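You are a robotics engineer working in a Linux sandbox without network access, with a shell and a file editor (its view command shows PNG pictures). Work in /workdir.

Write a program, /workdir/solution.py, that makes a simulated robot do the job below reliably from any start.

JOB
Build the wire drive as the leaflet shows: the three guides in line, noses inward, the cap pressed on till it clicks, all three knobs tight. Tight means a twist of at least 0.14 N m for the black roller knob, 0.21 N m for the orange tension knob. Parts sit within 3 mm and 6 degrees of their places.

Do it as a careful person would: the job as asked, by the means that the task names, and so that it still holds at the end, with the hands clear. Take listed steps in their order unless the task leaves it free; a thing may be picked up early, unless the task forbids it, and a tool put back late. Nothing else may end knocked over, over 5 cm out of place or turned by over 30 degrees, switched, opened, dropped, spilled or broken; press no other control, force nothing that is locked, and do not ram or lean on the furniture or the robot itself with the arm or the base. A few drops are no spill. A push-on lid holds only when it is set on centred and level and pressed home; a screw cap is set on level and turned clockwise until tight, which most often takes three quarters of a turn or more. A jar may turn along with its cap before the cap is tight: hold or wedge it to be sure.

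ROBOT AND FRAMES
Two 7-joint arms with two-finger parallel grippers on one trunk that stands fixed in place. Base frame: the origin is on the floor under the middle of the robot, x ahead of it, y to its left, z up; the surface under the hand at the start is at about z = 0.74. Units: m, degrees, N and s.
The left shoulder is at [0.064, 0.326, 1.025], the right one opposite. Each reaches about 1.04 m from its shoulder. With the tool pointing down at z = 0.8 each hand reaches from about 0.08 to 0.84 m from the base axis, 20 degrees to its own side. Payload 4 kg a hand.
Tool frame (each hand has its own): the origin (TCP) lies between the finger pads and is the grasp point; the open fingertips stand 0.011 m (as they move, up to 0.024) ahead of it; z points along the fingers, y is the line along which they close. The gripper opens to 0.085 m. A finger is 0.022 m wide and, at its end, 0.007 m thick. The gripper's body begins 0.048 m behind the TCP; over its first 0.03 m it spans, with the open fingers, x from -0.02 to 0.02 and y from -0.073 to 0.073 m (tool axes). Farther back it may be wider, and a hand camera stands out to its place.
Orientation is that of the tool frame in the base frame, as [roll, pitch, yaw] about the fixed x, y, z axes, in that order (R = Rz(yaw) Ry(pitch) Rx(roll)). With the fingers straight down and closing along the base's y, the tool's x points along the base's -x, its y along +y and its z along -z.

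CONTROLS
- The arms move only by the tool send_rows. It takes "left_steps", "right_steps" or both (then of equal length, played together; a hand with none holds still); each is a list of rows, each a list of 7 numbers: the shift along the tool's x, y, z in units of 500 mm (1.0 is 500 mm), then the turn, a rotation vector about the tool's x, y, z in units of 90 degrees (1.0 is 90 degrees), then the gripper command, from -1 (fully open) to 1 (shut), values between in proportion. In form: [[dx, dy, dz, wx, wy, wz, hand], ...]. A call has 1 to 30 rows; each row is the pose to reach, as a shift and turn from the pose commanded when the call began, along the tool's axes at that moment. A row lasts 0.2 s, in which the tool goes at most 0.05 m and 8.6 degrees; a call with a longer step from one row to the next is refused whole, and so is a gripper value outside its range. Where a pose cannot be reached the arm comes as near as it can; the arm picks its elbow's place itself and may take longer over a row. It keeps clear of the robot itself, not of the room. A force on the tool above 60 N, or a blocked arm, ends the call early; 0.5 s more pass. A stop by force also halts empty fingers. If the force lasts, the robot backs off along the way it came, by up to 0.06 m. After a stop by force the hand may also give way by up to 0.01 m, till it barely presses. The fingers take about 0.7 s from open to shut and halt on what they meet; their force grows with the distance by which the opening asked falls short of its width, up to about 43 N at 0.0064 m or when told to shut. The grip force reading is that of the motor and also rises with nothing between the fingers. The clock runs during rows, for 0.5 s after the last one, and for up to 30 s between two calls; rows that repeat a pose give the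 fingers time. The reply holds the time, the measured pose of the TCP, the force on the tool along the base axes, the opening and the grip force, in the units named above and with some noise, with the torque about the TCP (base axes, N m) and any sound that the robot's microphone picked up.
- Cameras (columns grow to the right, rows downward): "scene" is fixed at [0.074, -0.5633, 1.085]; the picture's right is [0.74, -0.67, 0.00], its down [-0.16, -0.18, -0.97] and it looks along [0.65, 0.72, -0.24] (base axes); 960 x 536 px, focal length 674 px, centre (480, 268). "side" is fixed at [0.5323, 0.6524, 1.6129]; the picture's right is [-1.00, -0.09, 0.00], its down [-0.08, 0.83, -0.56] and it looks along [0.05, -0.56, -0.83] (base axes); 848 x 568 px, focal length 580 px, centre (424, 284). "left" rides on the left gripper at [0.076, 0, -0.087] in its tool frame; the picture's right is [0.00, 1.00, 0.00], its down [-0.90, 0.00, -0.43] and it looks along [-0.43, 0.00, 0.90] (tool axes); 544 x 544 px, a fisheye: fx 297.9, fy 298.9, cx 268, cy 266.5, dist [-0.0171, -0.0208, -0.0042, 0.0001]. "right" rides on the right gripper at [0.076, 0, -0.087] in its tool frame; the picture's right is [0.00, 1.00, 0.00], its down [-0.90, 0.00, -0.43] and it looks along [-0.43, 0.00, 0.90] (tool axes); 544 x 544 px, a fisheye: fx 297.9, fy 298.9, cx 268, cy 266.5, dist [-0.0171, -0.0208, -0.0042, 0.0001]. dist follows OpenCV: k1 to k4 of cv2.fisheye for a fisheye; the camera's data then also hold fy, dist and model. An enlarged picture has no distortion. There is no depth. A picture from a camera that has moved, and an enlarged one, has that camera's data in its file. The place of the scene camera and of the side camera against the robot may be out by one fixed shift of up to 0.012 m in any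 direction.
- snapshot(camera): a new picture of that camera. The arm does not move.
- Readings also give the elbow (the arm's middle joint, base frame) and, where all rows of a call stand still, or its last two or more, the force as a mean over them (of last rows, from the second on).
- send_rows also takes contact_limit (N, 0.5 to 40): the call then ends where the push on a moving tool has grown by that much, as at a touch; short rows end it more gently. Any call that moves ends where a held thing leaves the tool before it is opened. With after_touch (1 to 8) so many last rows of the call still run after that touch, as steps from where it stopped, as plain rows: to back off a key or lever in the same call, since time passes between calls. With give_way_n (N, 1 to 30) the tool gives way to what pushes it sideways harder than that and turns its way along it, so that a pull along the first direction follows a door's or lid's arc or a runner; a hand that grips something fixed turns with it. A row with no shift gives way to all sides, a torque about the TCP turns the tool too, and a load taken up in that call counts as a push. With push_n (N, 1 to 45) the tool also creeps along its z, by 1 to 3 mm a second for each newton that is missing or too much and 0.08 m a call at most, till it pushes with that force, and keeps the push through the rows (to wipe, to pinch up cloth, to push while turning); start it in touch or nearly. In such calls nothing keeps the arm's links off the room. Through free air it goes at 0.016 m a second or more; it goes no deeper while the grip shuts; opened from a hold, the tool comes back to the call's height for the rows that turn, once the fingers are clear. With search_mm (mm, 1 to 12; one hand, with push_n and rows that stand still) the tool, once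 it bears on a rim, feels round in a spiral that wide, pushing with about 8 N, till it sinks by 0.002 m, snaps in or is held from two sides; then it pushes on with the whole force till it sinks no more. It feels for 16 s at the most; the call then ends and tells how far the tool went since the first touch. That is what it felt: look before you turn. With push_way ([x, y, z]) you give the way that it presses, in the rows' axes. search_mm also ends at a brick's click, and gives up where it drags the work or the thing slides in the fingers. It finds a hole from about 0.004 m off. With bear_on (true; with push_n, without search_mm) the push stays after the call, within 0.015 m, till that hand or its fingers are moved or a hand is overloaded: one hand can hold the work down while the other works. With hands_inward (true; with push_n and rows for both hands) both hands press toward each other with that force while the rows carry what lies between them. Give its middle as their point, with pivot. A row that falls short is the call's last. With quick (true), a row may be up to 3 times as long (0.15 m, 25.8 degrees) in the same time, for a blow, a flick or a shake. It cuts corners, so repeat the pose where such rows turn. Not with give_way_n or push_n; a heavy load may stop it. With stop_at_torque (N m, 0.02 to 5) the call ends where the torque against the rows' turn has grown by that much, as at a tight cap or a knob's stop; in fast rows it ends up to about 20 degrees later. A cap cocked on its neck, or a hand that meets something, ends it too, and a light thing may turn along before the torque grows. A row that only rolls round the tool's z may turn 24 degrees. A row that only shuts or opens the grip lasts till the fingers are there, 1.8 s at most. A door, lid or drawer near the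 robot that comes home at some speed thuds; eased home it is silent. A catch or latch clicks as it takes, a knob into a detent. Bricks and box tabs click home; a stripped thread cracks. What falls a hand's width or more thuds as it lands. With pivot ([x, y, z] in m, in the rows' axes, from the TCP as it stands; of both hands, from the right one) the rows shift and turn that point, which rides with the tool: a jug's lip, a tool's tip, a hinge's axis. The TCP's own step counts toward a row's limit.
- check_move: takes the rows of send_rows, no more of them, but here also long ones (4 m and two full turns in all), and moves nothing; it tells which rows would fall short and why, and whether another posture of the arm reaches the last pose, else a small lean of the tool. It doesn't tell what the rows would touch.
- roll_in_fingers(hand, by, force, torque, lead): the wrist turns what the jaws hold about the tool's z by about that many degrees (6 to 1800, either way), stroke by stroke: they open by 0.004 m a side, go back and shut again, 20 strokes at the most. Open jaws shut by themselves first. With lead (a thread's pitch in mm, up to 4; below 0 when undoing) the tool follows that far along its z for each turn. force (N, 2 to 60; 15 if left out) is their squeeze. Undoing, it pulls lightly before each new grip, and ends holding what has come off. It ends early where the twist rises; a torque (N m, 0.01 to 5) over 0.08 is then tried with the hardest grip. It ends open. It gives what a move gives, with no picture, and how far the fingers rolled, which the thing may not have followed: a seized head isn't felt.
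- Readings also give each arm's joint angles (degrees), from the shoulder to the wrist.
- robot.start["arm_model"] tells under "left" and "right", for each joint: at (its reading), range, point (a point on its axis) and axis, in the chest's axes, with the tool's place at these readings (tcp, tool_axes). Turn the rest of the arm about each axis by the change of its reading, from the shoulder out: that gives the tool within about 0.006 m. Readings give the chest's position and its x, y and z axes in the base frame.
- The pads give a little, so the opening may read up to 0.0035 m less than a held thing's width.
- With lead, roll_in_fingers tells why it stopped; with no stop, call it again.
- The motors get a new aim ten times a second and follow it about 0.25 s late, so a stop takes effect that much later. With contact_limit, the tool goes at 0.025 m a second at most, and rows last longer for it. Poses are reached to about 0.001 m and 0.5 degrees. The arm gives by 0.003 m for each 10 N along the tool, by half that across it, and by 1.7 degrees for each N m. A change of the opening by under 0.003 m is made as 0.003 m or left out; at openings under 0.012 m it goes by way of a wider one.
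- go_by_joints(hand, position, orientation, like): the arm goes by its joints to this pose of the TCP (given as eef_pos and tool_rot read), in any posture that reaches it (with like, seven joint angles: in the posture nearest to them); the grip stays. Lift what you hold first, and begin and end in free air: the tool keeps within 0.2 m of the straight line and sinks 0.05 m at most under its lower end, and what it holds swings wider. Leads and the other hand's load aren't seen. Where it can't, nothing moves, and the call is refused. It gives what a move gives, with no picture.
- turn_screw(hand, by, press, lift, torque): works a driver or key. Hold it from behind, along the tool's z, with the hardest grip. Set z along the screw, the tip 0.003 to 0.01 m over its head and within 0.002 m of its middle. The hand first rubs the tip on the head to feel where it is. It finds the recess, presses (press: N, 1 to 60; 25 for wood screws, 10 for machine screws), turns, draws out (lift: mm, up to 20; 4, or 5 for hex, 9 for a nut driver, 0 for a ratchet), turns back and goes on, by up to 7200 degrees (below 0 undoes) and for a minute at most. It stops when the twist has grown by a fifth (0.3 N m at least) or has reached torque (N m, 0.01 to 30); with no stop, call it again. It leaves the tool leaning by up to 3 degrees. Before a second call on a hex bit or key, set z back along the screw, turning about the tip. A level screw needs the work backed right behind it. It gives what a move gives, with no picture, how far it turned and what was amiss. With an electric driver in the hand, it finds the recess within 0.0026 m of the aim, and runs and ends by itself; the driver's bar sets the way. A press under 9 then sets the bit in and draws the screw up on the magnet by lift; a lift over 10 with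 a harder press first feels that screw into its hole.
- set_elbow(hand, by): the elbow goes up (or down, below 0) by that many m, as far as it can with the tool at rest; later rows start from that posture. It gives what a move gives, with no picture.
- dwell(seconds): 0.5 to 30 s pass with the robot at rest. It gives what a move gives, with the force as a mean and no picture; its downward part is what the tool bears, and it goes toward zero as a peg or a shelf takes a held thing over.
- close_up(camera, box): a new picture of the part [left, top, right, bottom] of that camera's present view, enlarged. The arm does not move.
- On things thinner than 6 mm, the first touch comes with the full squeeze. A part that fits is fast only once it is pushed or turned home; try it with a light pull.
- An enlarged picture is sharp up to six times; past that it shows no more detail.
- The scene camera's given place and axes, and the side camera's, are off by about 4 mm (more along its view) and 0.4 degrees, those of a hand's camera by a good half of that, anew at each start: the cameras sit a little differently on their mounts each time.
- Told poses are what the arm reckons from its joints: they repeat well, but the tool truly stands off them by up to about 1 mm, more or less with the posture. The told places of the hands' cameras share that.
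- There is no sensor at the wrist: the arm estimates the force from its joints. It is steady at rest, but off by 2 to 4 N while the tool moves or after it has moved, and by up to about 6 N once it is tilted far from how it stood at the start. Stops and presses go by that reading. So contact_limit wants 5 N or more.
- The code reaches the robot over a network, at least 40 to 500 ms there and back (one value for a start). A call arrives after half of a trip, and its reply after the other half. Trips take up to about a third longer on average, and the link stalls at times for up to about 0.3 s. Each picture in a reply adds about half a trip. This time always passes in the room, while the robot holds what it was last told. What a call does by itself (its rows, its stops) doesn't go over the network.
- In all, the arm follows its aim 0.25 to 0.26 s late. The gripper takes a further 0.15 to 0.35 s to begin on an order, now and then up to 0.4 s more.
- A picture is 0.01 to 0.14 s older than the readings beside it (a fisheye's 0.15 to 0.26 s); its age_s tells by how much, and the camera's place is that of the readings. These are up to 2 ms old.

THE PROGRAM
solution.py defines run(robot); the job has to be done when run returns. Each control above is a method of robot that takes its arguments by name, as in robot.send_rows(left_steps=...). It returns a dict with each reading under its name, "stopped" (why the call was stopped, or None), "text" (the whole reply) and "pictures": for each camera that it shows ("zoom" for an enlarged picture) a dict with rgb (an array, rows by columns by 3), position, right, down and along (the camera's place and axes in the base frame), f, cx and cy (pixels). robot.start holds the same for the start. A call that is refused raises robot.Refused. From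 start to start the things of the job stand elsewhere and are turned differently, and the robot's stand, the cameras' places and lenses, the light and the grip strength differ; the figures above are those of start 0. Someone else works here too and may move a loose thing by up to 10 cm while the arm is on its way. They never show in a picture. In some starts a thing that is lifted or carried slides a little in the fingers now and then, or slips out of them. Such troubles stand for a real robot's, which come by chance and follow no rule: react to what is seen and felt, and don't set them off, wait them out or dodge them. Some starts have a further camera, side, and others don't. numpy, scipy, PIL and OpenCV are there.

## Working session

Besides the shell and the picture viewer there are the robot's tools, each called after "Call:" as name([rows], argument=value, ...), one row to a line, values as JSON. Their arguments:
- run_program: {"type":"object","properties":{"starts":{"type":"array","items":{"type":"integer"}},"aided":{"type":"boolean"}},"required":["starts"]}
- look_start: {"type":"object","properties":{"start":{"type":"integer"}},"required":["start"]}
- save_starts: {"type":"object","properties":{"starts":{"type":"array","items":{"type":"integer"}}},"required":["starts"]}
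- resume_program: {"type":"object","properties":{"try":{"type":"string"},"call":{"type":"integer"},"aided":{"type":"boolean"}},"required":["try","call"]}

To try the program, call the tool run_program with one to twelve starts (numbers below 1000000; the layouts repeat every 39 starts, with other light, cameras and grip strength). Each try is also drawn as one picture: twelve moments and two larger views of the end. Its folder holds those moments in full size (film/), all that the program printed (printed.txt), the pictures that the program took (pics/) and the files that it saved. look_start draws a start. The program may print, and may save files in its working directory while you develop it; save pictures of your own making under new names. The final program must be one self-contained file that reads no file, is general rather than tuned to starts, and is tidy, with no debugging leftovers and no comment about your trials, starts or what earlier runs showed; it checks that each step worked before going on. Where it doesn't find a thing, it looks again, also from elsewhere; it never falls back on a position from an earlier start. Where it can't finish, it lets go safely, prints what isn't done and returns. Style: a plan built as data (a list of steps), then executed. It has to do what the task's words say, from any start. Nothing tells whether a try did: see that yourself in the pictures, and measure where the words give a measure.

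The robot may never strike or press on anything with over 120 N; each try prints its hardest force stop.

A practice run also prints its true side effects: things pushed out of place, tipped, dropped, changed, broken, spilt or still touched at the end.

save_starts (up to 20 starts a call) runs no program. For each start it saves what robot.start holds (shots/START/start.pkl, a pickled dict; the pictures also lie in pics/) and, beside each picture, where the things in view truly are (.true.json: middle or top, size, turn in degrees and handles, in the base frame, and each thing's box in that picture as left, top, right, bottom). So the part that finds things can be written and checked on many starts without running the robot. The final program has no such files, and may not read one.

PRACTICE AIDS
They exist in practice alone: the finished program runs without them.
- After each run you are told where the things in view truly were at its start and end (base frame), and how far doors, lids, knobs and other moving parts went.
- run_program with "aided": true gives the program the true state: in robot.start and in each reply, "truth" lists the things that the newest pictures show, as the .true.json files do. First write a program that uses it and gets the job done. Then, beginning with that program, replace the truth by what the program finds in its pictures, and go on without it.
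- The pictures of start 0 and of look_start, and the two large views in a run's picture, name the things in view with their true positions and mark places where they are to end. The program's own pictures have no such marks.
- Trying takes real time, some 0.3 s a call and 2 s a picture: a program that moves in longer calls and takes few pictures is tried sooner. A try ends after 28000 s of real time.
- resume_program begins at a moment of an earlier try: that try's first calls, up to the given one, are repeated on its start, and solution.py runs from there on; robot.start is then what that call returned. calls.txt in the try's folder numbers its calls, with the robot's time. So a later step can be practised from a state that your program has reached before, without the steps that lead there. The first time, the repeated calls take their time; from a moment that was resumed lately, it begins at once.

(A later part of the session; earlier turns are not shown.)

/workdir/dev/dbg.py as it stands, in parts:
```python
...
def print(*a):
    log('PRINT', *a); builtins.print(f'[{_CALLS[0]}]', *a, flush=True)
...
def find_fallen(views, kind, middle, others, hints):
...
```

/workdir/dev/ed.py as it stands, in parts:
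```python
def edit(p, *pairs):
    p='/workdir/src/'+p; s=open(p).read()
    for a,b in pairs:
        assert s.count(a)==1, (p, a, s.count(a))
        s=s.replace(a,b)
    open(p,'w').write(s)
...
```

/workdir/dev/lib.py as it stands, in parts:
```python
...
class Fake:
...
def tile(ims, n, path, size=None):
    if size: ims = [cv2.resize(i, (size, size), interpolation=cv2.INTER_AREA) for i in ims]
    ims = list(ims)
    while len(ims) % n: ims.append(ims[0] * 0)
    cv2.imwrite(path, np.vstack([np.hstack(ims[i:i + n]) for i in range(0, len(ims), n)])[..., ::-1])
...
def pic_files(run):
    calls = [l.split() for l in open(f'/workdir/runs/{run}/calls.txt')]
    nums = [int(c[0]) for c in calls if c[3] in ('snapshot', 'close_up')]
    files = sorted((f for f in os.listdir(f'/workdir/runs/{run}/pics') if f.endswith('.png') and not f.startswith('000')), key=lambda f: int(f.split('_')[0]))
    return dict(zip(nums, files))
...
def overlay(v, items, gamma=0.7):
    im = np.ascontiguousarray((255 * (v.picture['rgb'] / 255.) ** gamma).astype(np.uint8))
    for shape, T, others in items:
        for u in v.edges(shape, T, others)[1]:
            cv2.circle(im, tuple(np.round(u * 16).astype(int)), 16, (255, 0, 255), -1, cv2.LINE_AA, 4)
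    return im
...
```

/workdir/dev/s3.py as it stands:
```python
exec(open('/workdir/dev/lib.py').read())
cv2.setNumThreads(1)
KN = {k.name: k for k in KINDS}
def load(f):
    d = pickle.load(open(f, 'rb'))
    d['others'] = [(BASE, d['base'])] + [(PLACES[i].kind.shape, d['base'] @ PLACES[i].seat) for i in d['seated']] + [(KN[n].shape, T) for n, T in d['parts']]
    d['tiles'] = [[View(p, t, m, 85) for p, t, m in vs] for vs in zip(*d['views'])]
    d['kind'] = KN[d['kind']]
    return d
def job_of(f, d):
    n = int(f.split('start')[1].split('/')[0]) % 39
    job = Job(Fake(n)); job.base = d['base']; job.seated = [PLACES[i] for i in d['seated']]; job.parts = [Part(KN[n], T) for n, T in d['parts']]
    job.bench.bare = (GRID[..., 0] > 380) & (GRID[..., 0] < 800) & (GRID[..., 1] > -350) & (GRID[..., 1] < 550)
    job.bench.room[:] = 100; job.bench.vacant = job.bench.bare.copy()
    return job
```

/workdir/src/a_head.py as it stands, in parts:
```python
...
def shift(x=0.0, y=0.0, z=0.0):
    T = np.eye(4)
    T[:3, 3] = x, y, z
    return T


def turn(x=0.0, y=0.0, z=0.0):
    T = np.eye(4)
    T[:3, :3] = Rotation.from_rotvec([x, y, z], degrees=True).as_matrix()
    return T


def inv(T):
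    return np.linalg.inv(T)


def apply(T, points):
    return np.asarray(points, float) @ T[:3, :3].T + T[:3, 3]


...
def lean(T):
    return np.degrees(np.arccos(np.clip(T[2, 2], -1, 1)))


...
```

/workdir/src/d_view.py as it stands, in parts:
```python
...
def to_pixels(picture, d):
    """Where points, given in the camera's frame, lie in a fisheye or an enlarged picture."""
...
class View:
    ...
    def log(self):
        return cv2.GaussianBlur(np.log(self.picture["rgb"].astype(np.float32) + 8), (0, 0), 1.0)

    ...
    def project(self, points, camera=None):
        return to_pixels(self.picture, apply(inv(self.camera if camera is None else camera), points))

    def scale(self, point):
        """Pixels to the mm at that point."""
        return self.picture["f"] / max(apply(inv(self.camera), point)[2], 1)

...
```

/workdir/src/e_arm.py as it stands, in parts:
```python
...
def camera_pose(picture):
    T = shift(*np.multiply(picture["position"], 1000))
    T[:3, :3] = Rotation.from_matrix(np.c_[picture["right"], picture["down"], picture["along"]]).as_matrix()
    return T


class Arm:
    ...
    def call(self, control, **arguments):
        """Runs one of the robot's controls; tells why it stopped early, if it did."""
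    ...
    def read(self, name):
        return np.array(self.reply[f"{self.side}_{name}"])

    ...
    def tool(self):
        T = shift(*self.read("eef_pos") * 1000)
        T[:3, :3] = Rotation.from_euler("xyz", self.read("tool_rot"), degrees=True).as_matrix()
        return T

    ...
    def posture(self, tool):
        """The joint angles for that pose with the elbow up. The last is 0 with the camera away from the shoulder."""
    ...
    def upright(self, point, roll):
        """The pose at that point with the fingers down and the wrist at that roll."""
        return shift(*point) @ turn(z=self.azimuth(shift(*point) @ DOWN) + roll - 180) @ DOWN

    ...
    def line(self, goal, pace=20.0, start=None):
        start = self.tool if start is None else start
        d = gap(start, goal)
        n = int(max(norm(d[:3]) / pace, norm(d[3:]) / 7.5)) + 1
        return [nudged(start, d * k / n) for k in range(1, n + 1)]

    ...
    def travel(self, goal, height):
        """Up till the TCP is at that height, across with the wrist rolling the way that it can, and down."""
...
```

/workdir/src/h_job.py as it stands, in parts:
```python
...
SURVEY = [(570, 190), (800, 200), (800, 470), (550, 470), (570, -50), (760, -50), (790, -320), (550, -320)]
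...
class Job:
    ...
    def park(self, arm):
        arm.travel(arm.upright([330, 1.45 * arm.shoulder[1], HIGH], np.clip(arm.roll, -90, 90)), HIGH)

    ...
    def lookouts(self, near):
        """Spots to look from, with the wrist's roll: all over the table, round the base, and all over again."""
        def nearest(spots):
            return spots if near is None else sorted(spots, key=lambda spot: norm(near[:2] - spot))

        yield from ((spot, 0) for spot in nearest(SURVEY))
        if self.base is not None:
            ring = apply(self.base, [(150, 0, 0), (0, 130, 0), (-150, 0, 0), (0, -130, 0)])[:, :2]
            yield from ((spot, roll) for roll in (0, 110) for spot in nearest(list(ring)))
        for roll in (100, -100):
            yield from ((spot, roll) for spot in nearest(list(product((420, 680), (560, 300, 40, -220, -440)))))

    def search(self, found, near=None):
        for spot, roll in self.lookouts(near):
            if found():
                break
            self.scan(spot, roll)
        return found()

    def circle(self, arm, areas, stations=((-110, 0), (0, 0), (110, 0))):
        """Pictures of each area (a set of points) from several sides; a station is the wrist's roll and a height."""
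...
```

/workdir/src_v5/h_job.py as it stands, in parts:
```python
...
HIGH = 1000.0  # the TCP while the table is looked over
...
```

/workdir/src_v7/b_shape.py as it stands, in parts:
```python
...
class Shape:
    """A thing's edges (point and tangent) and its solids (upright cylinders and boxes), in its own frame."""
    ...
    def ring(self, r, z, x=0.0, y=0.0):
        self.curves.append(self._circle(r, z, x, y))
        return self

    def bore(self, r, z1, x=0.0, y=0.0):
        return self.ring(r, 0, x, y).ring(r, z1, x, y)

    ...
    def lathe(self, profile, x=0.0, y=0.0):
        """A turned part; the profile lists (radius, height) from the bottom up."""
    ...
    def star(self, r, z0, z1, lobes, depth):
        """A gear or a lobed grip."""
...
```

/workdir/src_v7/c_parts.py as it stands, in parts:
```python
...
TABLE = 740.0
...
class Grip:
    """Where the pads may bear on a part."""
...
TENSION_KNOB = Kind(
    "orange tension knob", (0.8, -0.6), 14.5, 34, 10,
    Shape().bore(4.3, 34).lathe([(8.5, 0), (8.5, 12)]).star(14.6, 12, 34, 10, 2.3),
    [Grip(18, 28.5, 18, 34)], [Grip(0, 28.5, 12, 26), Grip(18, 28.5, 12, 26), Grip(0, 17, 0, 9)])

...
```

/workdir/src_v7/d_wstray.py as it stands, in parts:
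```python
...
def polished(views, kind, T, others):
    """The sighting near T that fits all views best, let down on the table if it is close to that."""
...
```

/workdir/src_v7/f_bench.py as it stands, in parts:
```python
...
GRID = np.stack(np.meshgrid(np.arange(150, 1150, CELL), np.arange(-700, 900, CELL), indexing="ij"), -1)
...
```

View /workdir/runs/027_start163/film.png

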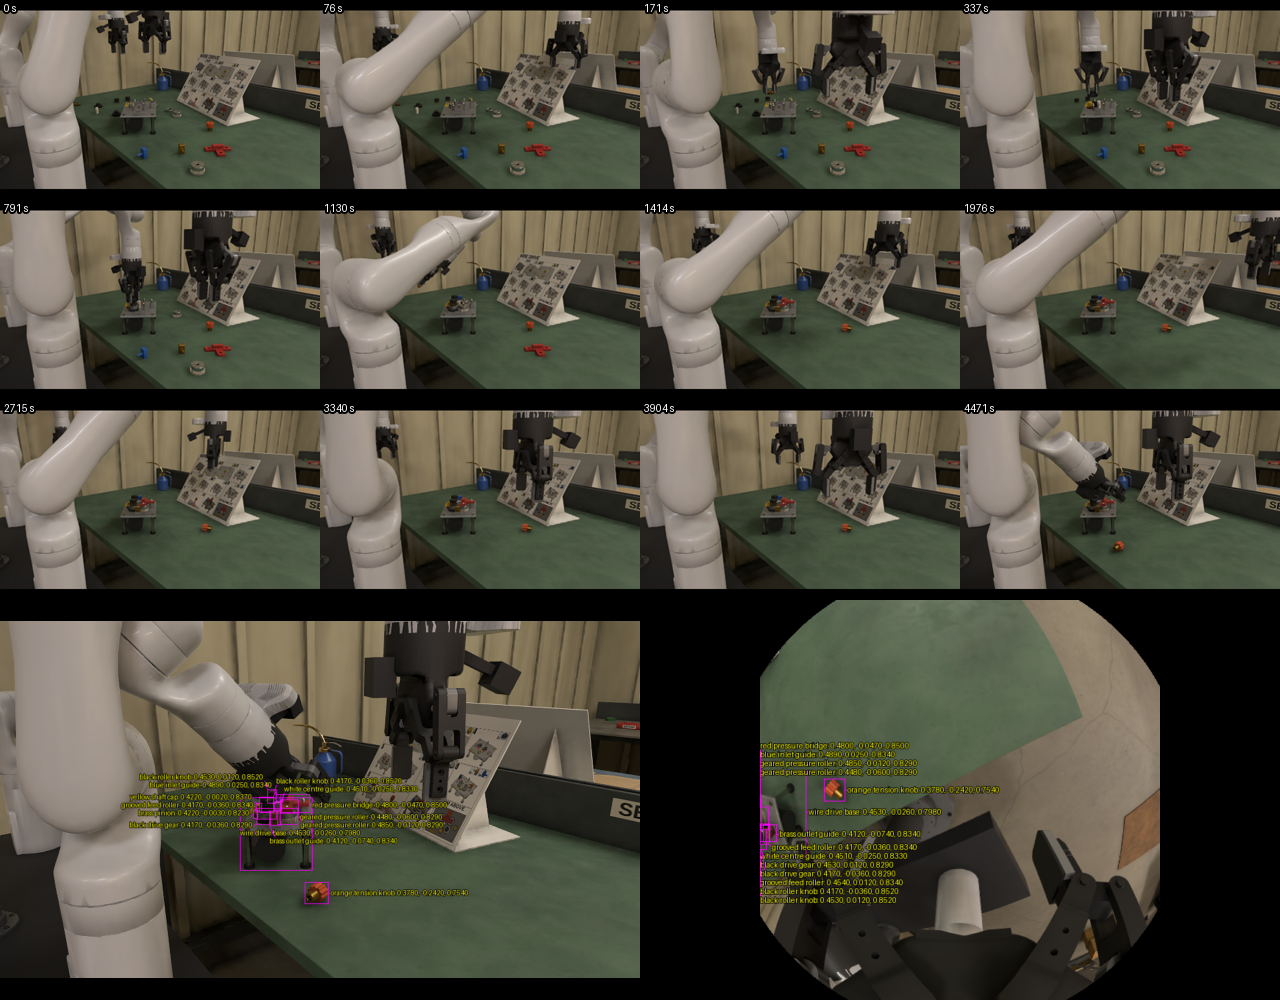

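```bash
cd /workdir; ls runs/027_start163/ | grep -E '^(f|ex)' | grep -E '_6[12][0-9]_-2|_3[789][0-9]_-2|ex_' | tr '\n' ' '; cat > dev/k1.py <<'E'
exec(open('/workdir/dev/s3.py').read())
ims=[]
for f in ('ex_0694','ex_2362'):
    d=load(f'/workdir/runs/027_start163/{f}.pkl')
    for v in d['tiles'][0]:
        c=np.array(d['true'][0][1],float); u=v.project(c).astype(int); h=int(30*v.scale(c))
        im=(255*(v.picture['rgb']/255.)**0.7).astype(np.uint8)
        im=cv2.copyMakeBorder(im,h,h,h,h,cv2.BORDER_CONSTANT)[u[1]:u[1]+2*h,u[0]:u[0]+2*h]
        ims.append(cv2.resize(im,(520,520),interpolation=cv2.INTER_CUBIC))
tile(ims,3,'/workdir/pics/t.png')
E
python3 dev/k1.py
```

```text
ex_0536.pkl ex_0577.pkl ex_0586.pkl ex_0600.pkl ex_0694.pkl ex_0777.pkl ex_0808.pkl ex_0855.pkl ex_0964.pkl ex_1145.pkl ex_1172.pkl ex_1427.pkl ex_1454.pkl ex_1538.pkl ex_1726.pkl ex_1752.pkl ex_2011.pkl ex_2038.pkl ex_2286.pkl ex_2316.pkl ex_2362.pkl f0536_390_-282.jpg f0694_623_-237.jpg f0808_624_-239.jpg f0964_616_-223.jpg f1172_620_-236.jpg f1454_620_-238.jpg f1538_614_-221.jpg f1752_621_-234.jpg f2038_621_-236.jpg f2316_620_-234.jpg f2362_380_-239.jpg 
```

View /workdir/pics/t.png

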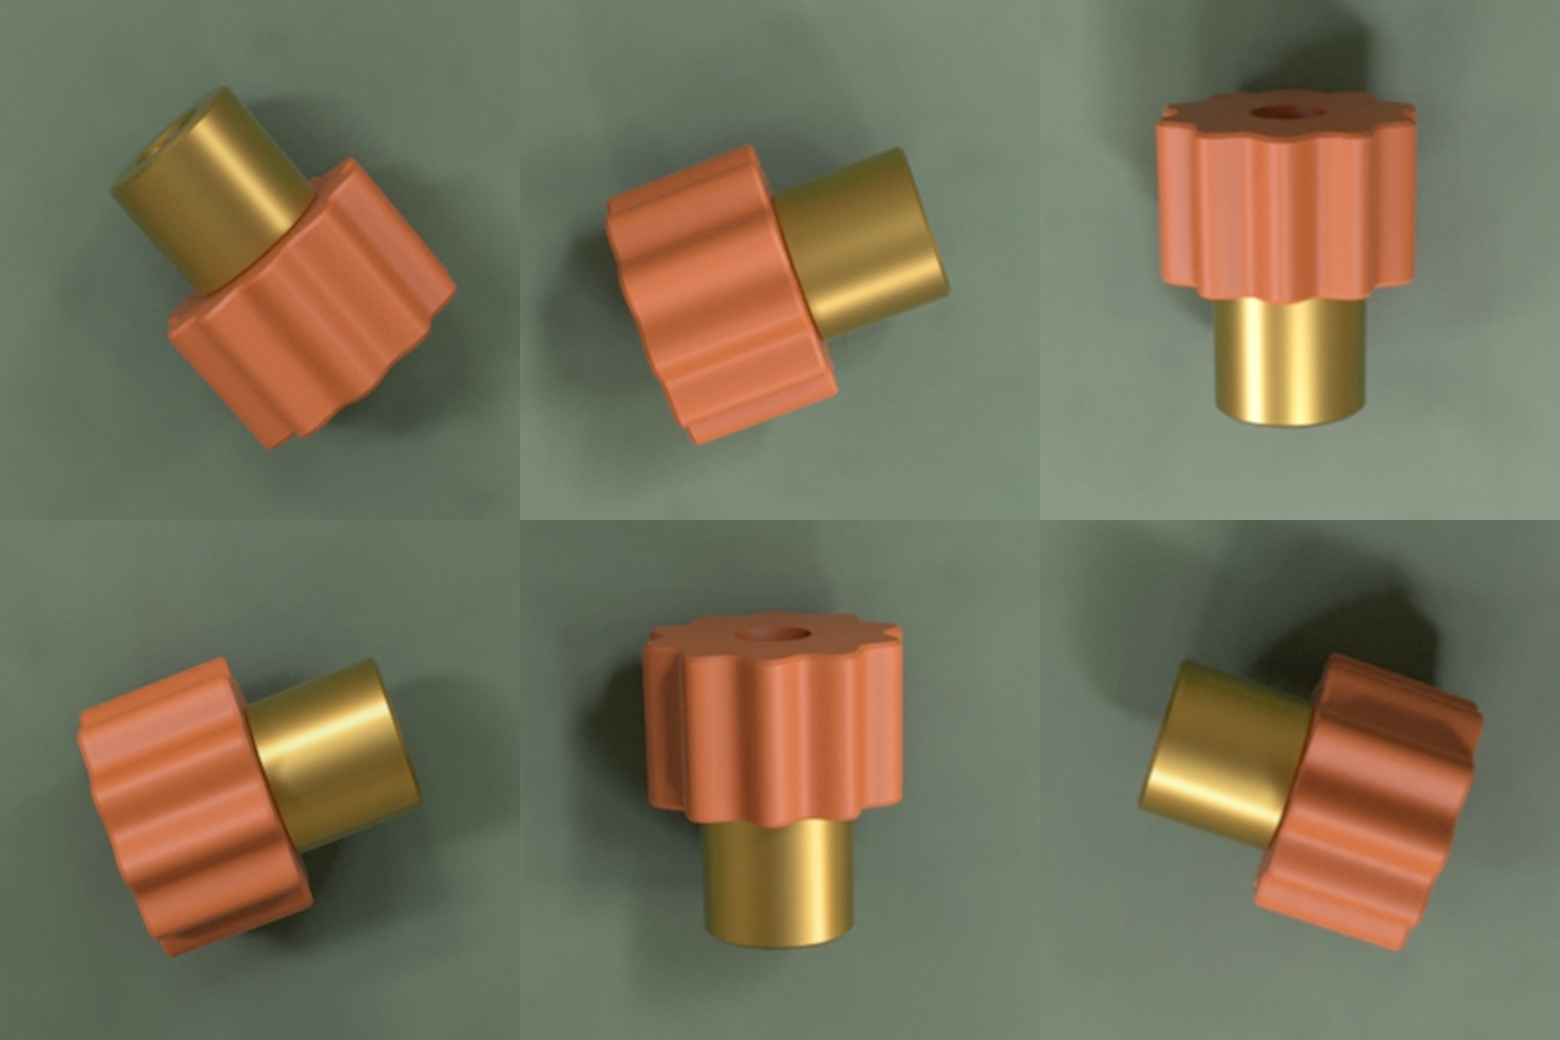

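```bash
cd /workdir; cat > dev/k2.py <<'E'
exec(open('/workdir/dev/s3.py').read())
d=load('/workdir/runs/027_start163/ex_2362.pkl'); e=load('/workdir/runs/027_start163/ex_0694.pkl')
def mk(r,h,b=3.4): return replace(TENSION_KNOB, shape=Shape().ring(b,0).ring(4.3, 34).lathe([(r, 0), (r, h)]).star(14.6, h, 34, 10, 2.3))
k=mk(9,16); ims=[]
for x in (d,e):
    s=find_fallen(x['tiles'][0],k,x['middles'][0],x['others'],[])
    print(round(s.score,2), lean(s.pose), apply(s.pose,k.centre), x['true'])
    for r,h in ((8.5,16),(9,15),(9,15.5),(9,16),(9,16.5),(9,17),(9.5,16)):
        kk=mk(r,h); print(' ',r,h, round(polished(x['tiles'][0],kk,s.pose,x['others']).score,2), end='')
    print()
    for v in x['tiles'][0]:
        c=np.array(x['true'][0][1],float); u=v.project(c).astype(int); h=int(30*v.scale(c))
        im=overlay(v,[(k.shape,s.pose,[])])
        im=cv2.copyMakeBorder(im,h,h,h,h,cv2.BORDER_CONSTANT)[u[1]:u[1]+2*h,u[0]:u[0]+2*h]
        ims.append(cv2.resize(im,(450,450),interpolation=cv2.INTER_CUBIC))
tile(ims,3,'/workdir/pics/t.png')
E
OMP_NUM_THREADS=1 python3 dev/k2.py
python3 - <<'E'
import glob,re,collections
R=collections.defaultdict(list)
for f in sorted(glob.glob('/workdir/runs/02[1-7]_*/log.txt')):
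    for l in open(f):
        m=re.search(r'EXAMINED (.*?) 1 ([\d.]+) lean ([\d.]+) \[(.*?)\] TRUE \[\((\d+), \[(.*?)\], (\d+)\)\]$',l.strip())
        if m:
            c=[float(x) for x in m[4].split()]; t=[float(x) for x in m[6].split(',')]
            if sum((a-b)**2 for a,b in zip(c,t))<40**2:
                tilt=int(m[7]); R[m[1], 0 if tilt<10 else 180 if tilt>170 else 90].append((float(m[2]), tilt))
for k in sorted(R): print(k, len(R[k]), ' '.join(f'{s:.2f}' + (f'@{t}' if k[1]==90 and abs(t-90)>5 else '') for s,t in R[k][-14:]))
E
```

```text
0.68 89.80853082066349 [ 377.78 -241.63  753.44] [(2362, [378, -242, 754], 90)]
  8.5 16 0.69  9 15 0.61  9 15.5 0.66  9 16 0.68  9 16.5 0.62  9 17 0.22  9.5 16 0.63
0.64 89.71500825894292 [ 625.16 -241.83  753.45] [(694, [626, -241, 754], 90)]
  8.5 16 0.65  9 15 0.58  9 15.5 0.62  9 16 0.63  9 16.5 0.62  9 17 0.53  9.5 16 0.6
('black drive gear', 0) 30 0.52 0.60 0.41 0.53 0.51 0.51 0.56 0.57 0.57 0.54 0.55 0.36 0.52 0.54
('black drive gear', 90) 5 0.50 0.42 0.51 0.34@28 0.34@28
('black drive gear', 180) 6 0.18 0.40 0.30 0.41 0.15 0.46
('black roller knob', 0) 19 0.79 0.75 0.75 0.76 0.73 0.78 0.77 0.69 0.75 0.73 0.77 0.79 0.76 0.79
('black roller knob', 90) 11 0.54 0.32 0.00 0.00 0.00 0.29 0.32 0.56 0.49 0.56 0.58
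('black roller knob', 180) 3 0.76 0.69 0.76
('blue inlet guide', 0) 3 0.74 0.59 0.73
('blue inlet guide', 90) 5 0.73 0.69 0.71 0.71 0.68
('brass outlet guide', 0) 6 0.66 0.71 0.65 0.68 0.73 0.51
('brass outlet guide', 90) 2 0.73 0.72
('brass outlet guide', 180) 2 0.50 0.61
('brass pinion', 0) 14 0.64 0.63 0.62 0.59 0.52 0.50 0.57 0.57 0.59 0.63 0.63 0.61 0.60 0.62
('brass pinion', 90) 2 0.40@120 0.42@120
('brass pinion', 180) 3 0.61 0.57 0.61
('geared pressure roller', 0) 21 0.64 0.64 0.58 0.57 0.58 0.58 0.59 0.53 0.56 0.57 0.61 0.59 0.60 0.56
('geared pressure roller', 90) 4 0.61 0.55 0.66 0.58
('geared pressure roller', 180) 2 0.56 0.48
('grooved feed roller', 0) 21 0.84 0.83 0.87 0.87 0.85 0.81 0.81 0.81 0.87 0.85 0.84 0.86 0.83 0.83
('orange tension knob', 0) 6 0.75 0.72 0.73 0.75 0.72 0.69
('orange tension knob', 90) 10 0.26 0.26 0.24 0.29 0.26 0.27 0.29 0.25 0.32 0.38
('red pressure bridge', 0) 6 0.84 0.84 0.84 0.81 0.84 0.83
('white centre guide', 0) 14 0.64 0.62 0.61 0.65 0.67 0.69 0.68 0.67 0.76 0.70 0.75 0.71 0.71 0.62
('white centre guide', 90) 45 0.54 0.51 0.52 0.58 0.58 0.59 0.54 0.56 0.65 0.71 0.75 0.68 0.62 0.67
('white centre guide', 180) 2 0.67 0.68
('yellow shaft cap', 0) 12 0.81 0.79 0.80 0.81 0.81 0.79 0.80 0.79 0.79 0.81 0.76 0.79
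('yellow shaft cap', 90) 9 0.51 0.59 0.61 0.60 0.59 0.60 0.55 0.67 0.57
('yellow shaft cap', 180) 4 0.81 0.81 0.82 0.82
```

View /workdir/pics/t.png

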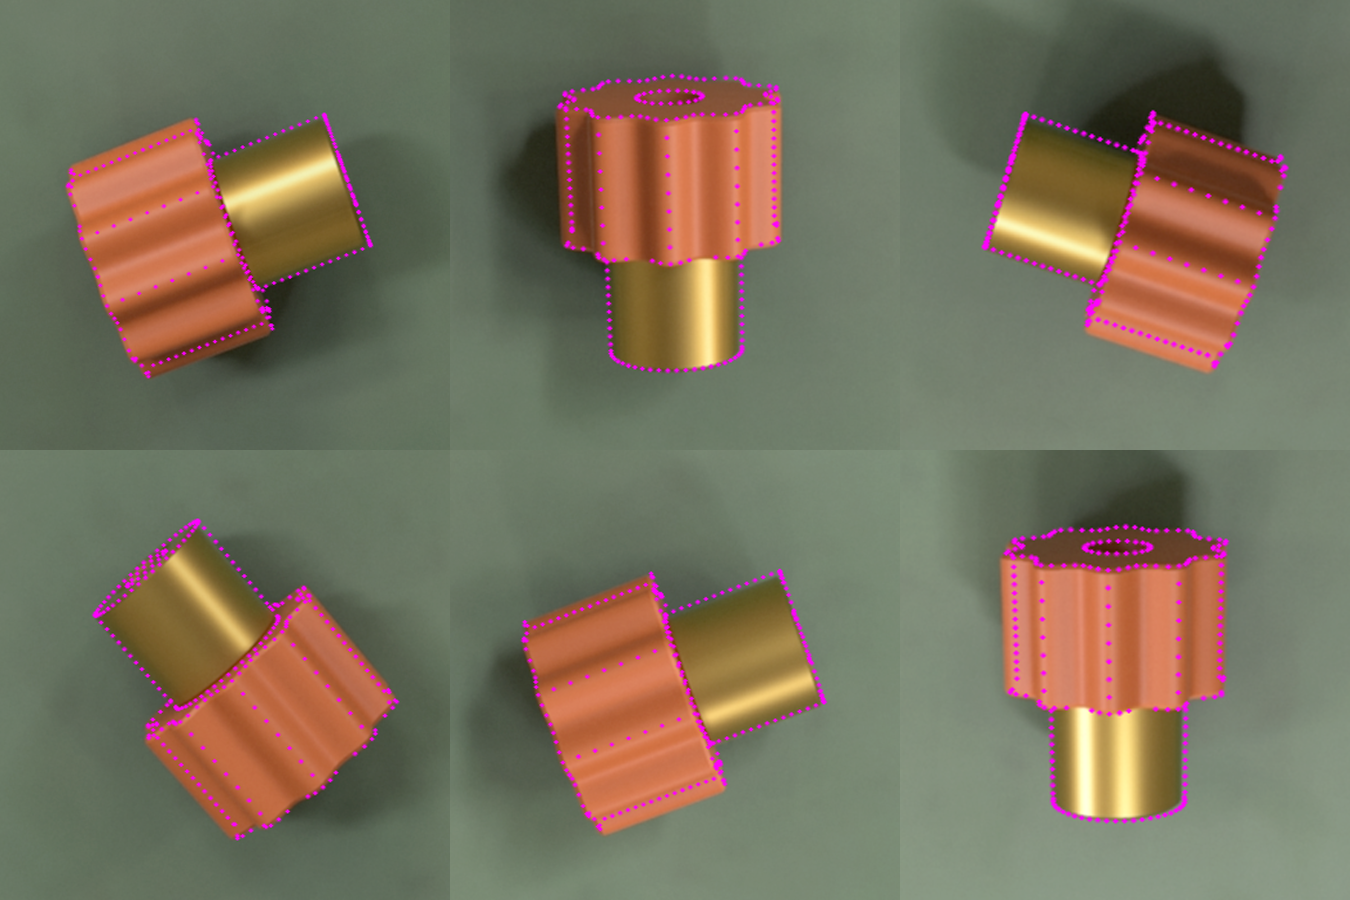

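```bash
cd /workdir; cat > dev/k3.py <<'E'
exec(open('/workdir/dev/lib.py').read())
run='027_start163'; F=pic_files(run); ims=[]
for c,f in F.items():
    if 'left' in f and c<1100:
        p=json.load(open(f'runs/{run}/pics/{f[:-4]}.json'))
        if p['position'][1]>0.42 and c>800 or c<60 and p['position'][1]>0.42:
            print(c,f,np.round(p['position'],2)); ims.append(np.array(Image.open(f'runs/{run}/pics/{f}').convert('RGB')))
s=Fake(7).start
for k in s['pictures']:
    print(k, s['pictures'][k]['position'])
    if k in('scene','side','left'): ims.append(cv2.resize(s['pictures'][k]['rgb'],(544,544)))
tile([(255*(i/255.)**0.7).astype(np.uint8) for i in ims[:9]],3,'pics/t.png',500)
E
python3 dev/k3.py; awk '/^\[10[4-9][0-9] /' runs/027_start163/log.txt | grep SCAN
```

```text
25 032_left.png [0.78 0.47 1.09]
29 037_left.png [0.55 0.47 1.09]
903 964_left.png [0.55 0.47 1.09]
908 969_left.png [0.78 0.47 1.09]
1035 1099_left.png [0.42 0.56 1.09]
1039 1103_left.png [0.66 0.56 1.09]
1094 1159_left.png [0.42 0.56 1.09]
scene [ 0.15 -0.83  1.22]
right [ 0.36 -0.14  1.16]
left [0.34 0.2  1.17]
side [ 0.98 -0.57  1.41]
[1040 1998s] SCAN ((680, 560), 100) 0 False
[1045 2011s] SCAN ((420, 40), -100) 0 False
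[1049 2020s] SCAN ((680, 40), -100) 0 False
[1055 2033s] SCAN ((420, -220), -100) 0 False
[1060 2041s] SCAN ((680, -220), -100) 0 False
[1067 2055s] SCAN ((420, 300), -100) 0 False
[1073 2060s] SCAN ((680, 300), -100) 0 False
[1080 2074s] SCAN ((420, -440), -100) 0 False
[1087 2084s] SCAN ((680, -440), -100) 0 False
[1095 2099s] SCAN ((420, 560), -100) 0 False
```

View /workdir/pics/t.png

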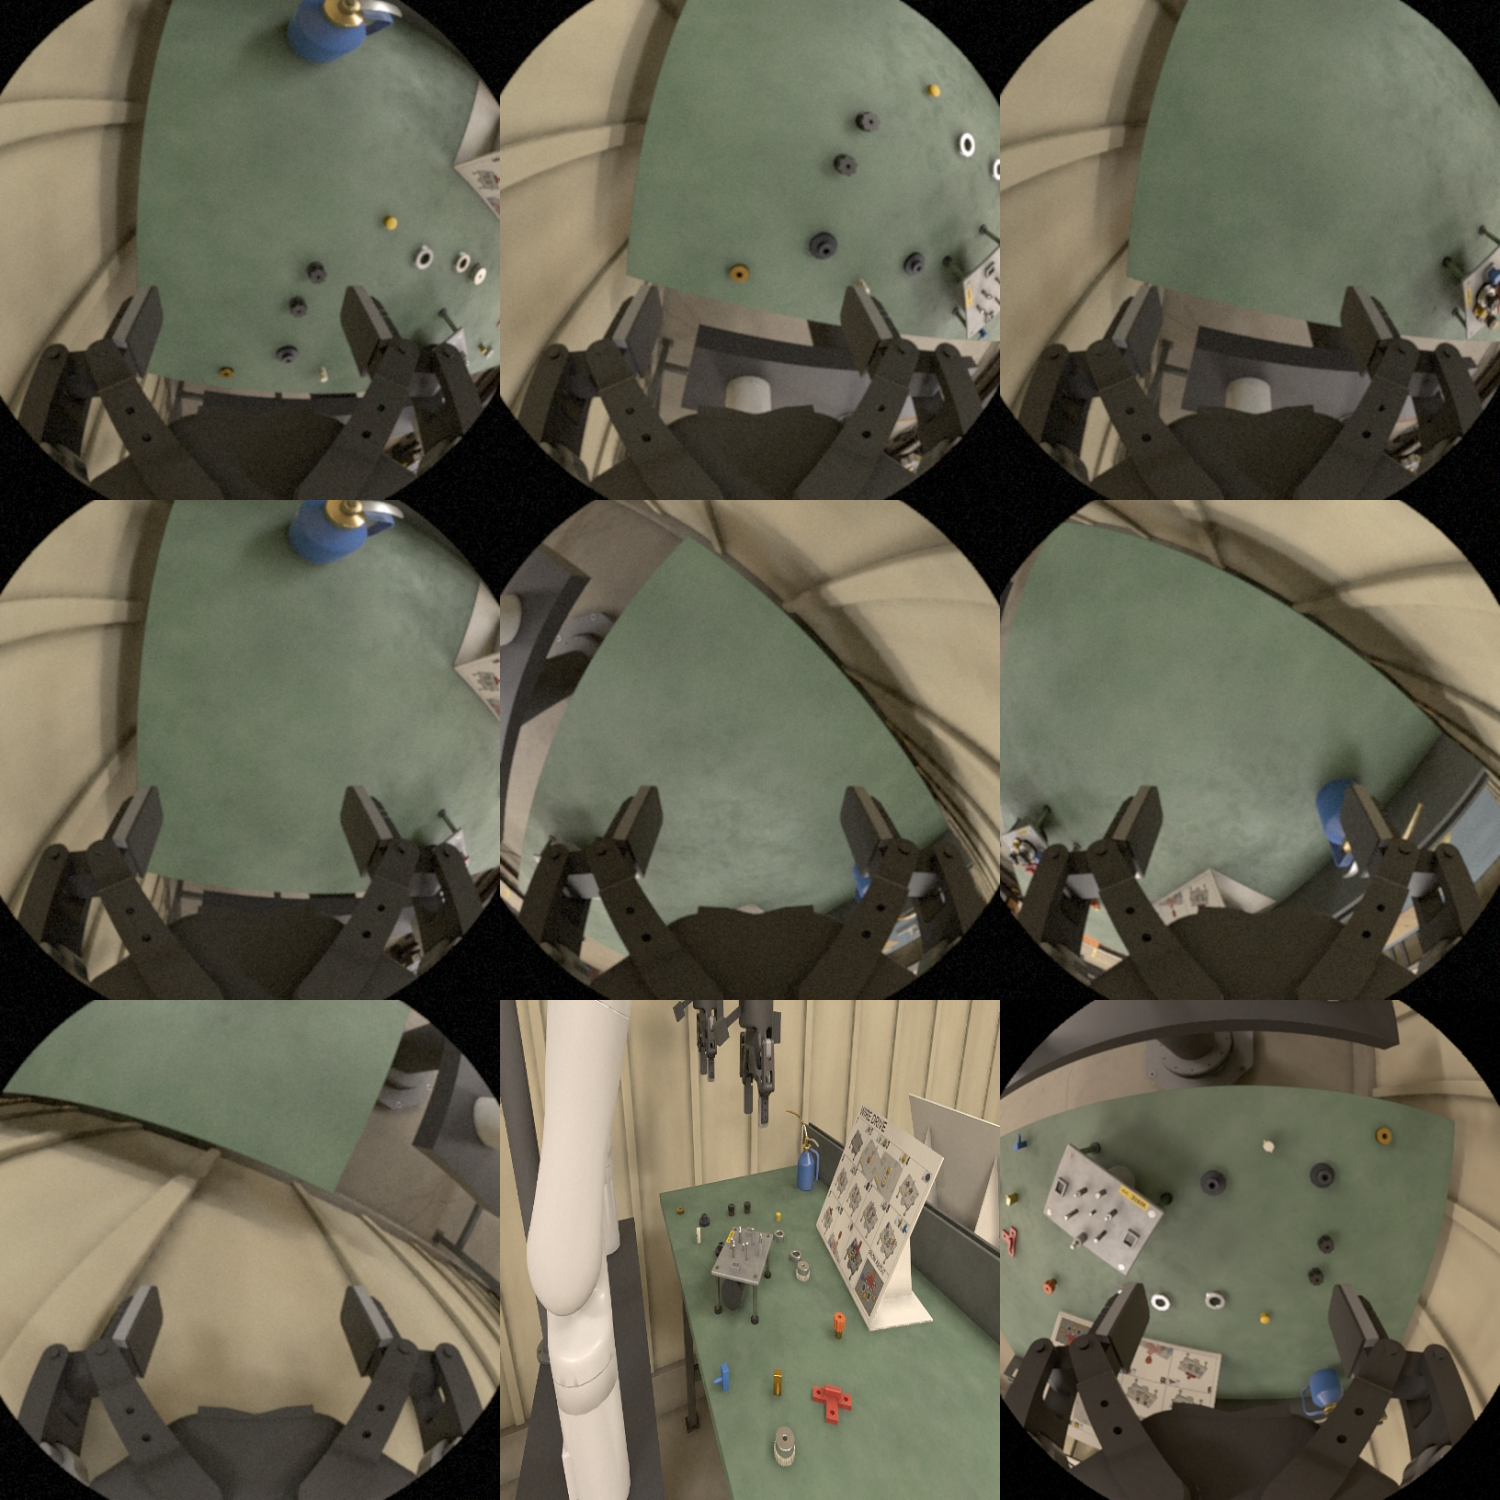

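```bash
cd /workdir; cat > dev/k4.py <<'E'
exec(open('/workdir/dev/lib.py').read())
ims=[]
for n in range(20):
    job=Job(Fake(n)); s=Fake(n).start
    img=np.zeros(GRID.shape[:2]+(3,),np.uint8)
    pts=np.dstack([GRID,np.full(GRID.shape[:2],TABLE)])
    p=s['pictures']['scene']; d=apply(inv(camera_pose(p)),pts); px=np.float32(to_pixels(p,d))
    img=cv2.remap(p['rgb'],px,None,cv2.INTER_LINEAR)
    img=np.ascontiguousarray((255*(img/255.)**0.6).astype(np.uint8))
    def at(x,y): return int((y+700)/2),int((x-150)/2)
    for x,y in SURVEY: cv2.circle(img,at(x,y),7,(255,0,0),-1)
    for y in range(-600,900,100): cv2.line(img,at(150,y),at(180 if y else 230,y),(255,255,0),2)
    cv2.circle(img,at(330,473),7,(0,255,255),-1)
    for a in job.arms: cv2.circle(img,at(*a.tool[:2,3]),7,(255,255,255),-1)
    img=np.ascontiguousarray(img[::-1,::-1]); cv2.putText(img,str(n),(740,40),0,1.2,(255,255,255),3)
    ims.append(cv2.resize(img,(400,250),interpolation=cv2.INTER_AREA))
    print(n, job.arms[0].tool[:2,3].round(), job.arms[1].tool[:2,3].round(), end=' | ')
tile(ims,4,'pics/t.png')
E
python3 dev/k4.py
```

```text
0 [464. 283.] [452. -82.] | 1 [453. 434.] [375. -26.] | 2 [485. 395.] [450. -96.] | 3 [441. 317.] [451. -86.] | 4 [502. 209.] [ 446. -113.] | 5 [469. 416.] [376.  -6.] | 6 [512. 409.] [372. -52.] | 7 [414. 200.] [ 439. -137.] | 8 [488. 308.] [ 445. -116.] | 9 [495. 225.] [ 436. -145.] | 10 [489. 448.] [451. -88.] | 11 [418. 190.] [ 422. -182.] | 12 [438. 138.] [ 474. -265.] | 13 [461. 288.] [452. -86.] | 14 [480. 254.] [368. -76.] | 15 [448. 104.] [ 417. -193.] | 16 [448. 307.] [375. -25.] | 17 [428. 459.] [376.  12.] | 18 [476. 263.] [ 443. -124.] | 19 [523. 247.] [ 446. -114.] | 
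```

View /workdir/pics/t.png

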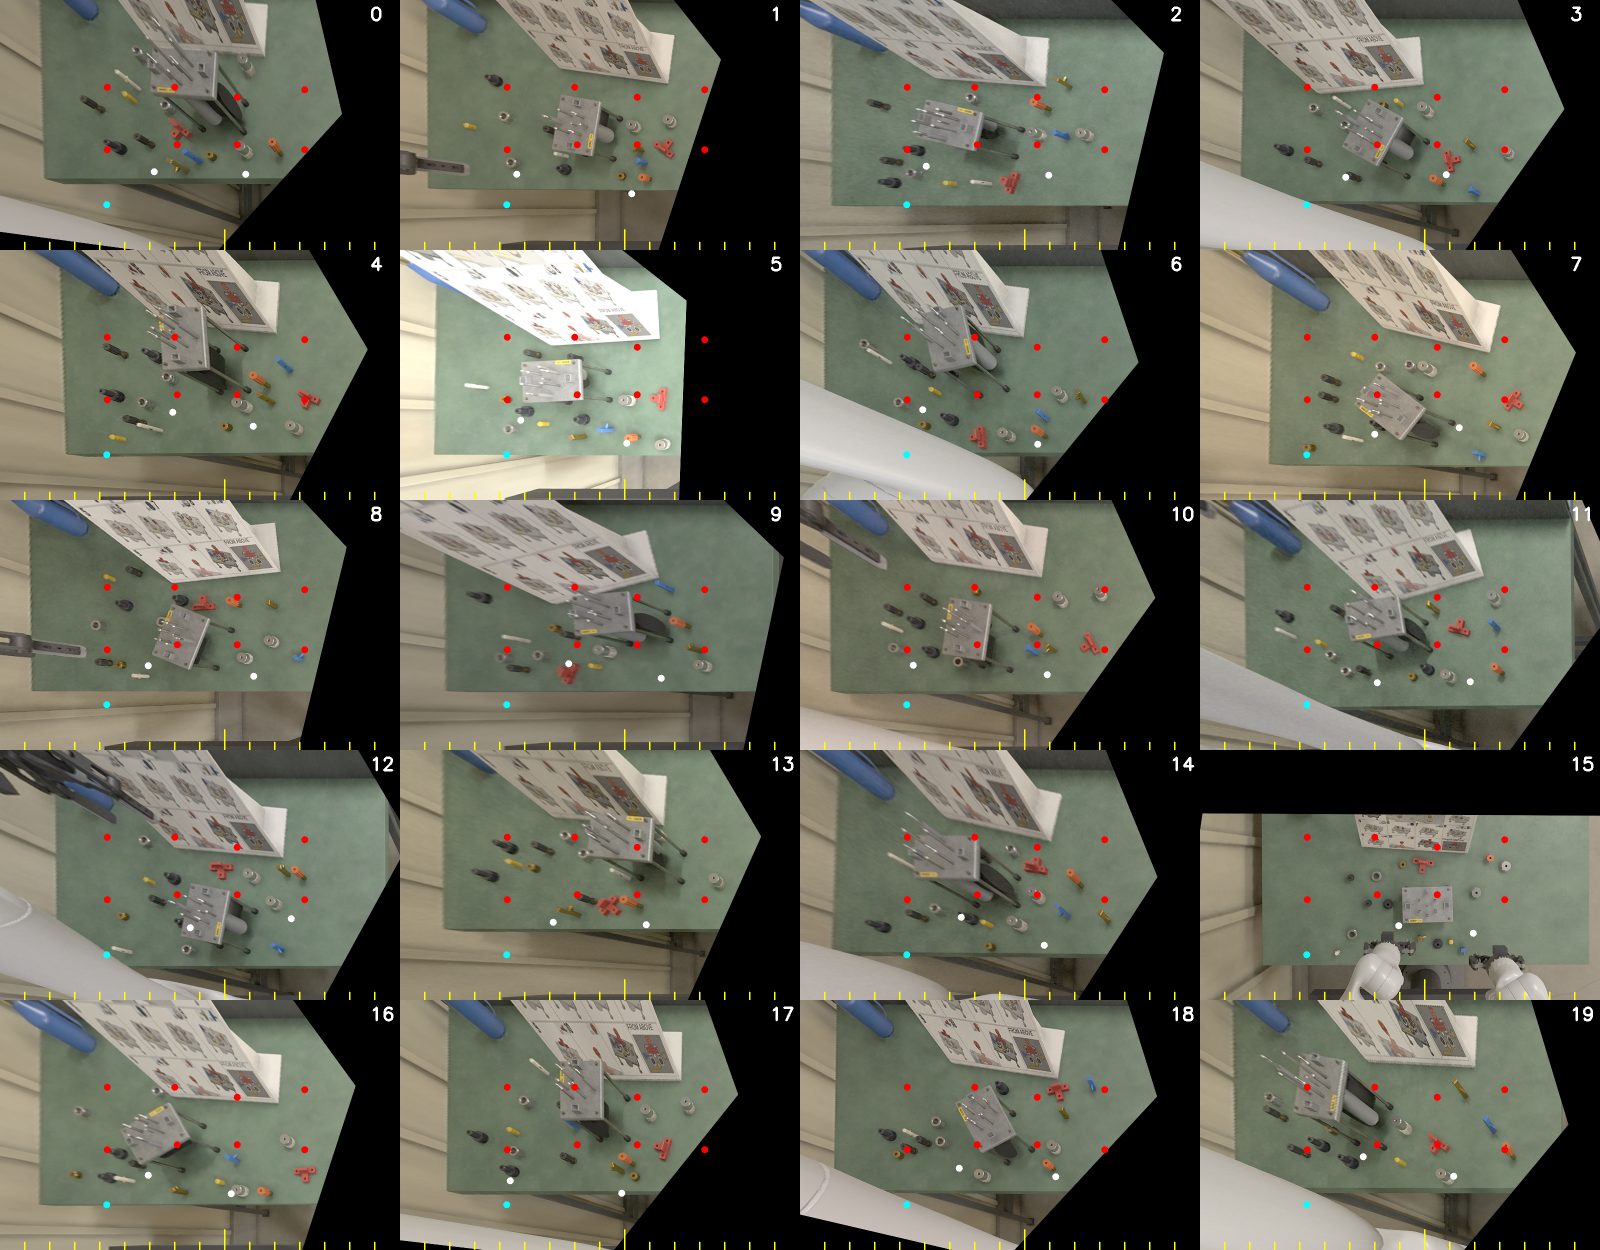

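```bash
cd /workdir; python3 - <<'E'
exec(open('dev/ed.py').read())
edit('c_parts.py',
("""    Shape().bore(4.3, 34).lathe([(8.5, 0), (8.5, 12)]).star(14.6, 12, 34, 10, 2.3),
    [Grip(18, 28.5, 18, 34)], [Grip(0, 28.5, 12, 26), Grip(18, 28.5, 12, 26), Grip(0, 17, 0, 9)])""",
"""    Shape().bore(4.3, 34).lathe([(8.8, 0), (8.8, 16)]).star(14.6, 16, 34, 10, 2.3),
    [Grip(18, 28.5, 18, 34)], [Grip(0, 28.5, 16, 28), Grip(18, 28.5, 16, 28), Grip(0, 18, 0, 13)])"""))
edit('h_job.py', ("list(product((420, 680), (560, 300, 40, -220, -440)))", "list(product((420, 660), (400, 160, -80, -320)))"))
E
cat > dev/z1.py <<'E'


def from_posture(arm, q):
    a, b = arm.links
    az, rise, _, el, w0, w1, w2 = q
    R = turn(z=az) @ turn(y=rise + el) @ turn(z=w0) @ turn(y=w1) @ turn(z=180 - w2)
    wrist = arm.shoulder + (turn(z=az) @ turn(y=rise))[:3, 2] * a + (turn(z=az) @ turn(y=rise + el))[:3, 2] * b
    return shift(*wrist + arm.hand_length * R[:3, 2]) @ R


def run(robot):
    np.set_printoptions(precision=1, suppress=True, linewidth=200)
    job = Job(robot); left, right = job.arms
    job.park(right)
    for az in (-66, -72, -77, -81.5):
        q = [az, 71.42, 0, 55.5, 51.28, 72.59, 124.18]
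        T = from_posture(left, q) @ shift(z=-45)
        T = shift(z=max(0, 900 - T[2, 3])) @ T if az > -80 else T
        print(az, T[:3, 3], left.posture(T))
        job.park(left)
        try:
            left.travel(T, 945)
            print(' arrived', left.read("joint angles"))
        except Trouble as t:
            print(' ', t, left.tool[:3, 3], left.read("joint angles"), left.reply["text"][:300].split("time_s")[0], left.reply["text"][-400:])
            step = inv(left.tool) @ shift(z=60) @ left.tool
            print(robot.check_move(left_steps=[[*map(float, step[:3, 3] / 500), 0, 0, 0, -1]])["text"])
            left.rise(HIGH - left.tool[2, 3]); print(' risen', left.tool[:3, 3], left.read("joint angles"))
            tool = left.upright([*left.tool[:2, 3], HIGH], 0)
            like = left.posture(tool) * (left.senses[0], 1, 1, 1, 1, 1, left.senses[1])
            try:
                print(left.call("go_by_joints", hand="left", position=(tool[:3, 3] / 1000).tolist(), like=like.tolist(),
                      orientation=Rotation.from_matrix(tool[:3, :3]).as_euler("xyz", degrees=True).tolist()), left.tool[:3, 3], left.read("joint angles"))
            except Trouble as t:
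                print(t)
E
./build.sh dev/z1.py
```

```text
(no output)
```

Call:
run_program(starts=[163], aided=true)

```text
start 163: the program ran to its end; ended at 83 s after 36 calls; force stops 0; side effects: none; picture: runs/028_start163/film.png
truly, at the start (base frame, m): wire drive base middle [0.453, -0.026, 0.798], turned -128.0 degrees; brass pinion middle [0.343, 0.426, 0.745], turned -109.0 degrees; white centre guide middle [0.374, 0.235, 0.755], turned 34.0 degrees; black drive gear middle [0.434, 0.151, 0.751], turned 98.0 degrees; grooved feed roller middle [0.657, 0.143, 0.746], turned 115.0 degrees; geared pressure roller middle [0.395, -0.402, 0.751], turned -78.0 degrees; black drive gear middle [0.419, 0.323, 0.751], turned -8.0 degrees; grooved feed roller middle [0.665, 0.033, 0.746], turned 84.0 degrees; geared pressure roller middle [0.651, -0.038, 0.751], turned -22.0 degrees; blue inlet guide middle [0.31, -0.248, 0.756], turned -178.0 degrees; brass outlet guide middle [0.424, -0.31, 0.756], turned -117.0 degrees; red pressure bridge middle [0.527, -0.375, 0.75], turned 146.0 degrees; yellow shaft cap middle [0.701, 0.24, 0.748], turned 160.0 degrees; black roller knob middle [0.536, 0.339, 0.751], turned 29.0 degrees; black roller knob middle [0.601, 0.33, 0.751], turned -158.0 degrees; orange tension knob middle [0.639, -0.245, 0.757], turned -110.0 degrees
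truly, at the end (base frame, m): wire drive base middle [0.453, -0.026, 0.798], turned -128.0 degrees; brass pinion middle [0.343, 0.426, 0.745], turned -109.0 degrees; white centre guide middle [0.374, 0.235, 0.755], turned 34.0 degrees; black drive gear middle [0.434, 0.151, 0.751], turned 98.0 degrees; grooved feed roller middle [0.657, 0.143, 0.746], turned 115.0 degrees; geared pressure roller middle [0.395, -0.402, 0.751], turned -78.0 degrees; black drive gear middle [0.419, 0.323, 0.751], turned -8.0 degrees; grooved feed roller middle [0.665, 0.033, 0.746], turned 84.0 degrees; geared pressure roller middle [0.651, -0.038, 0.751], turned -22.0 degrees; blue inlet guide middle [0.31, -0.248, 0.756], turned -178.0 degrees; brass outlet guide middle [0.424, -0.31, 0.756], turned -117.0 degrees; red pressure bridge middle [0.527, -0.375, 0.75], turned 146.0 degrees; yellow shaft cap middle [0.701, 0.24, 0.748], turned 160.0 degrees; black roller knob middle [0.536, 0.339, 0.751], turned 29.0 degrees; black roller knob middle [0.601, 0.33, 0.751], turned -158.0 degrees; orange tension knob middle [0.639, -0.245, 0.757], turned -110.0 degrees
-66 [ 491.8 -154.8  900. ] [-68.9  61.    0.   52.5  48.   83.2 115.4]
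 arrived [  76.4   61.9   20.    52.7   31.7   77.7 -108.3]
-72 [ 438.8 -197.2  900. ] [-74.9  61.    0.   52.5  48.   83.2 115.4]
 arrived [  66.    63.3  -24.1   52.3   67.2   92.1 -121.4]
-77 [ 391.3 -228.2  900. ] [-79.9  61.    0.   52.5  48.   83.2 115.4]
 arrived [  70.4   63.4  -25.4   52.2   67.9   92.3 -121.4]
-81.5 [ 346.5 -252.5  796.2] [-84.4  69.4   0.   54.   49.3  76.7 123. ]
  the left hand does not get to its pose [ 347.9 -247.5  919.2] [  74.1   61.9  -27.3   52.    68.4   94.3 -120.9]  0, 61.2]
right_contact_force: [1.4, 0.2, -0.2]
right_ft_torque: [0.0, 0.25, 0.02]
right_gripper_width: 0.0852
right_finger_force: 0.0
right_joint angles: [-37.6, 3.6, -9.0, 111.8, 0.6, 64.7, 89.4]
right_elbow: [0.0769, -0.35, 1.4449]
left joints allow a turn about the tool's z of: [100.0, -60.0]
chest position: [0.0001, 0.0002, 1.025]
chest axes: [[1.0, 0.0, 0.0], [0.0, 1.0, 0.0], [0.0, 0.0, 1.0]]
left hand would fall short: row 1 (row 1: the arm would meet the other arm; short by 0.031 m and 0.0 degrees; no clear posture reaches the last pose from here; it does with the tool turned by [-3.0, -12.0, -8.0] degrees about the base axes)
 risen [ 347.1 -248.6  946.3] [  74.5   60.3  -27.    50.    67.8   96.2 -118.1]
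None [ 347.4 -248.8  999. ] [62.9 52.6 -2.4 32.3  2.1 95.2 -0.7]
```

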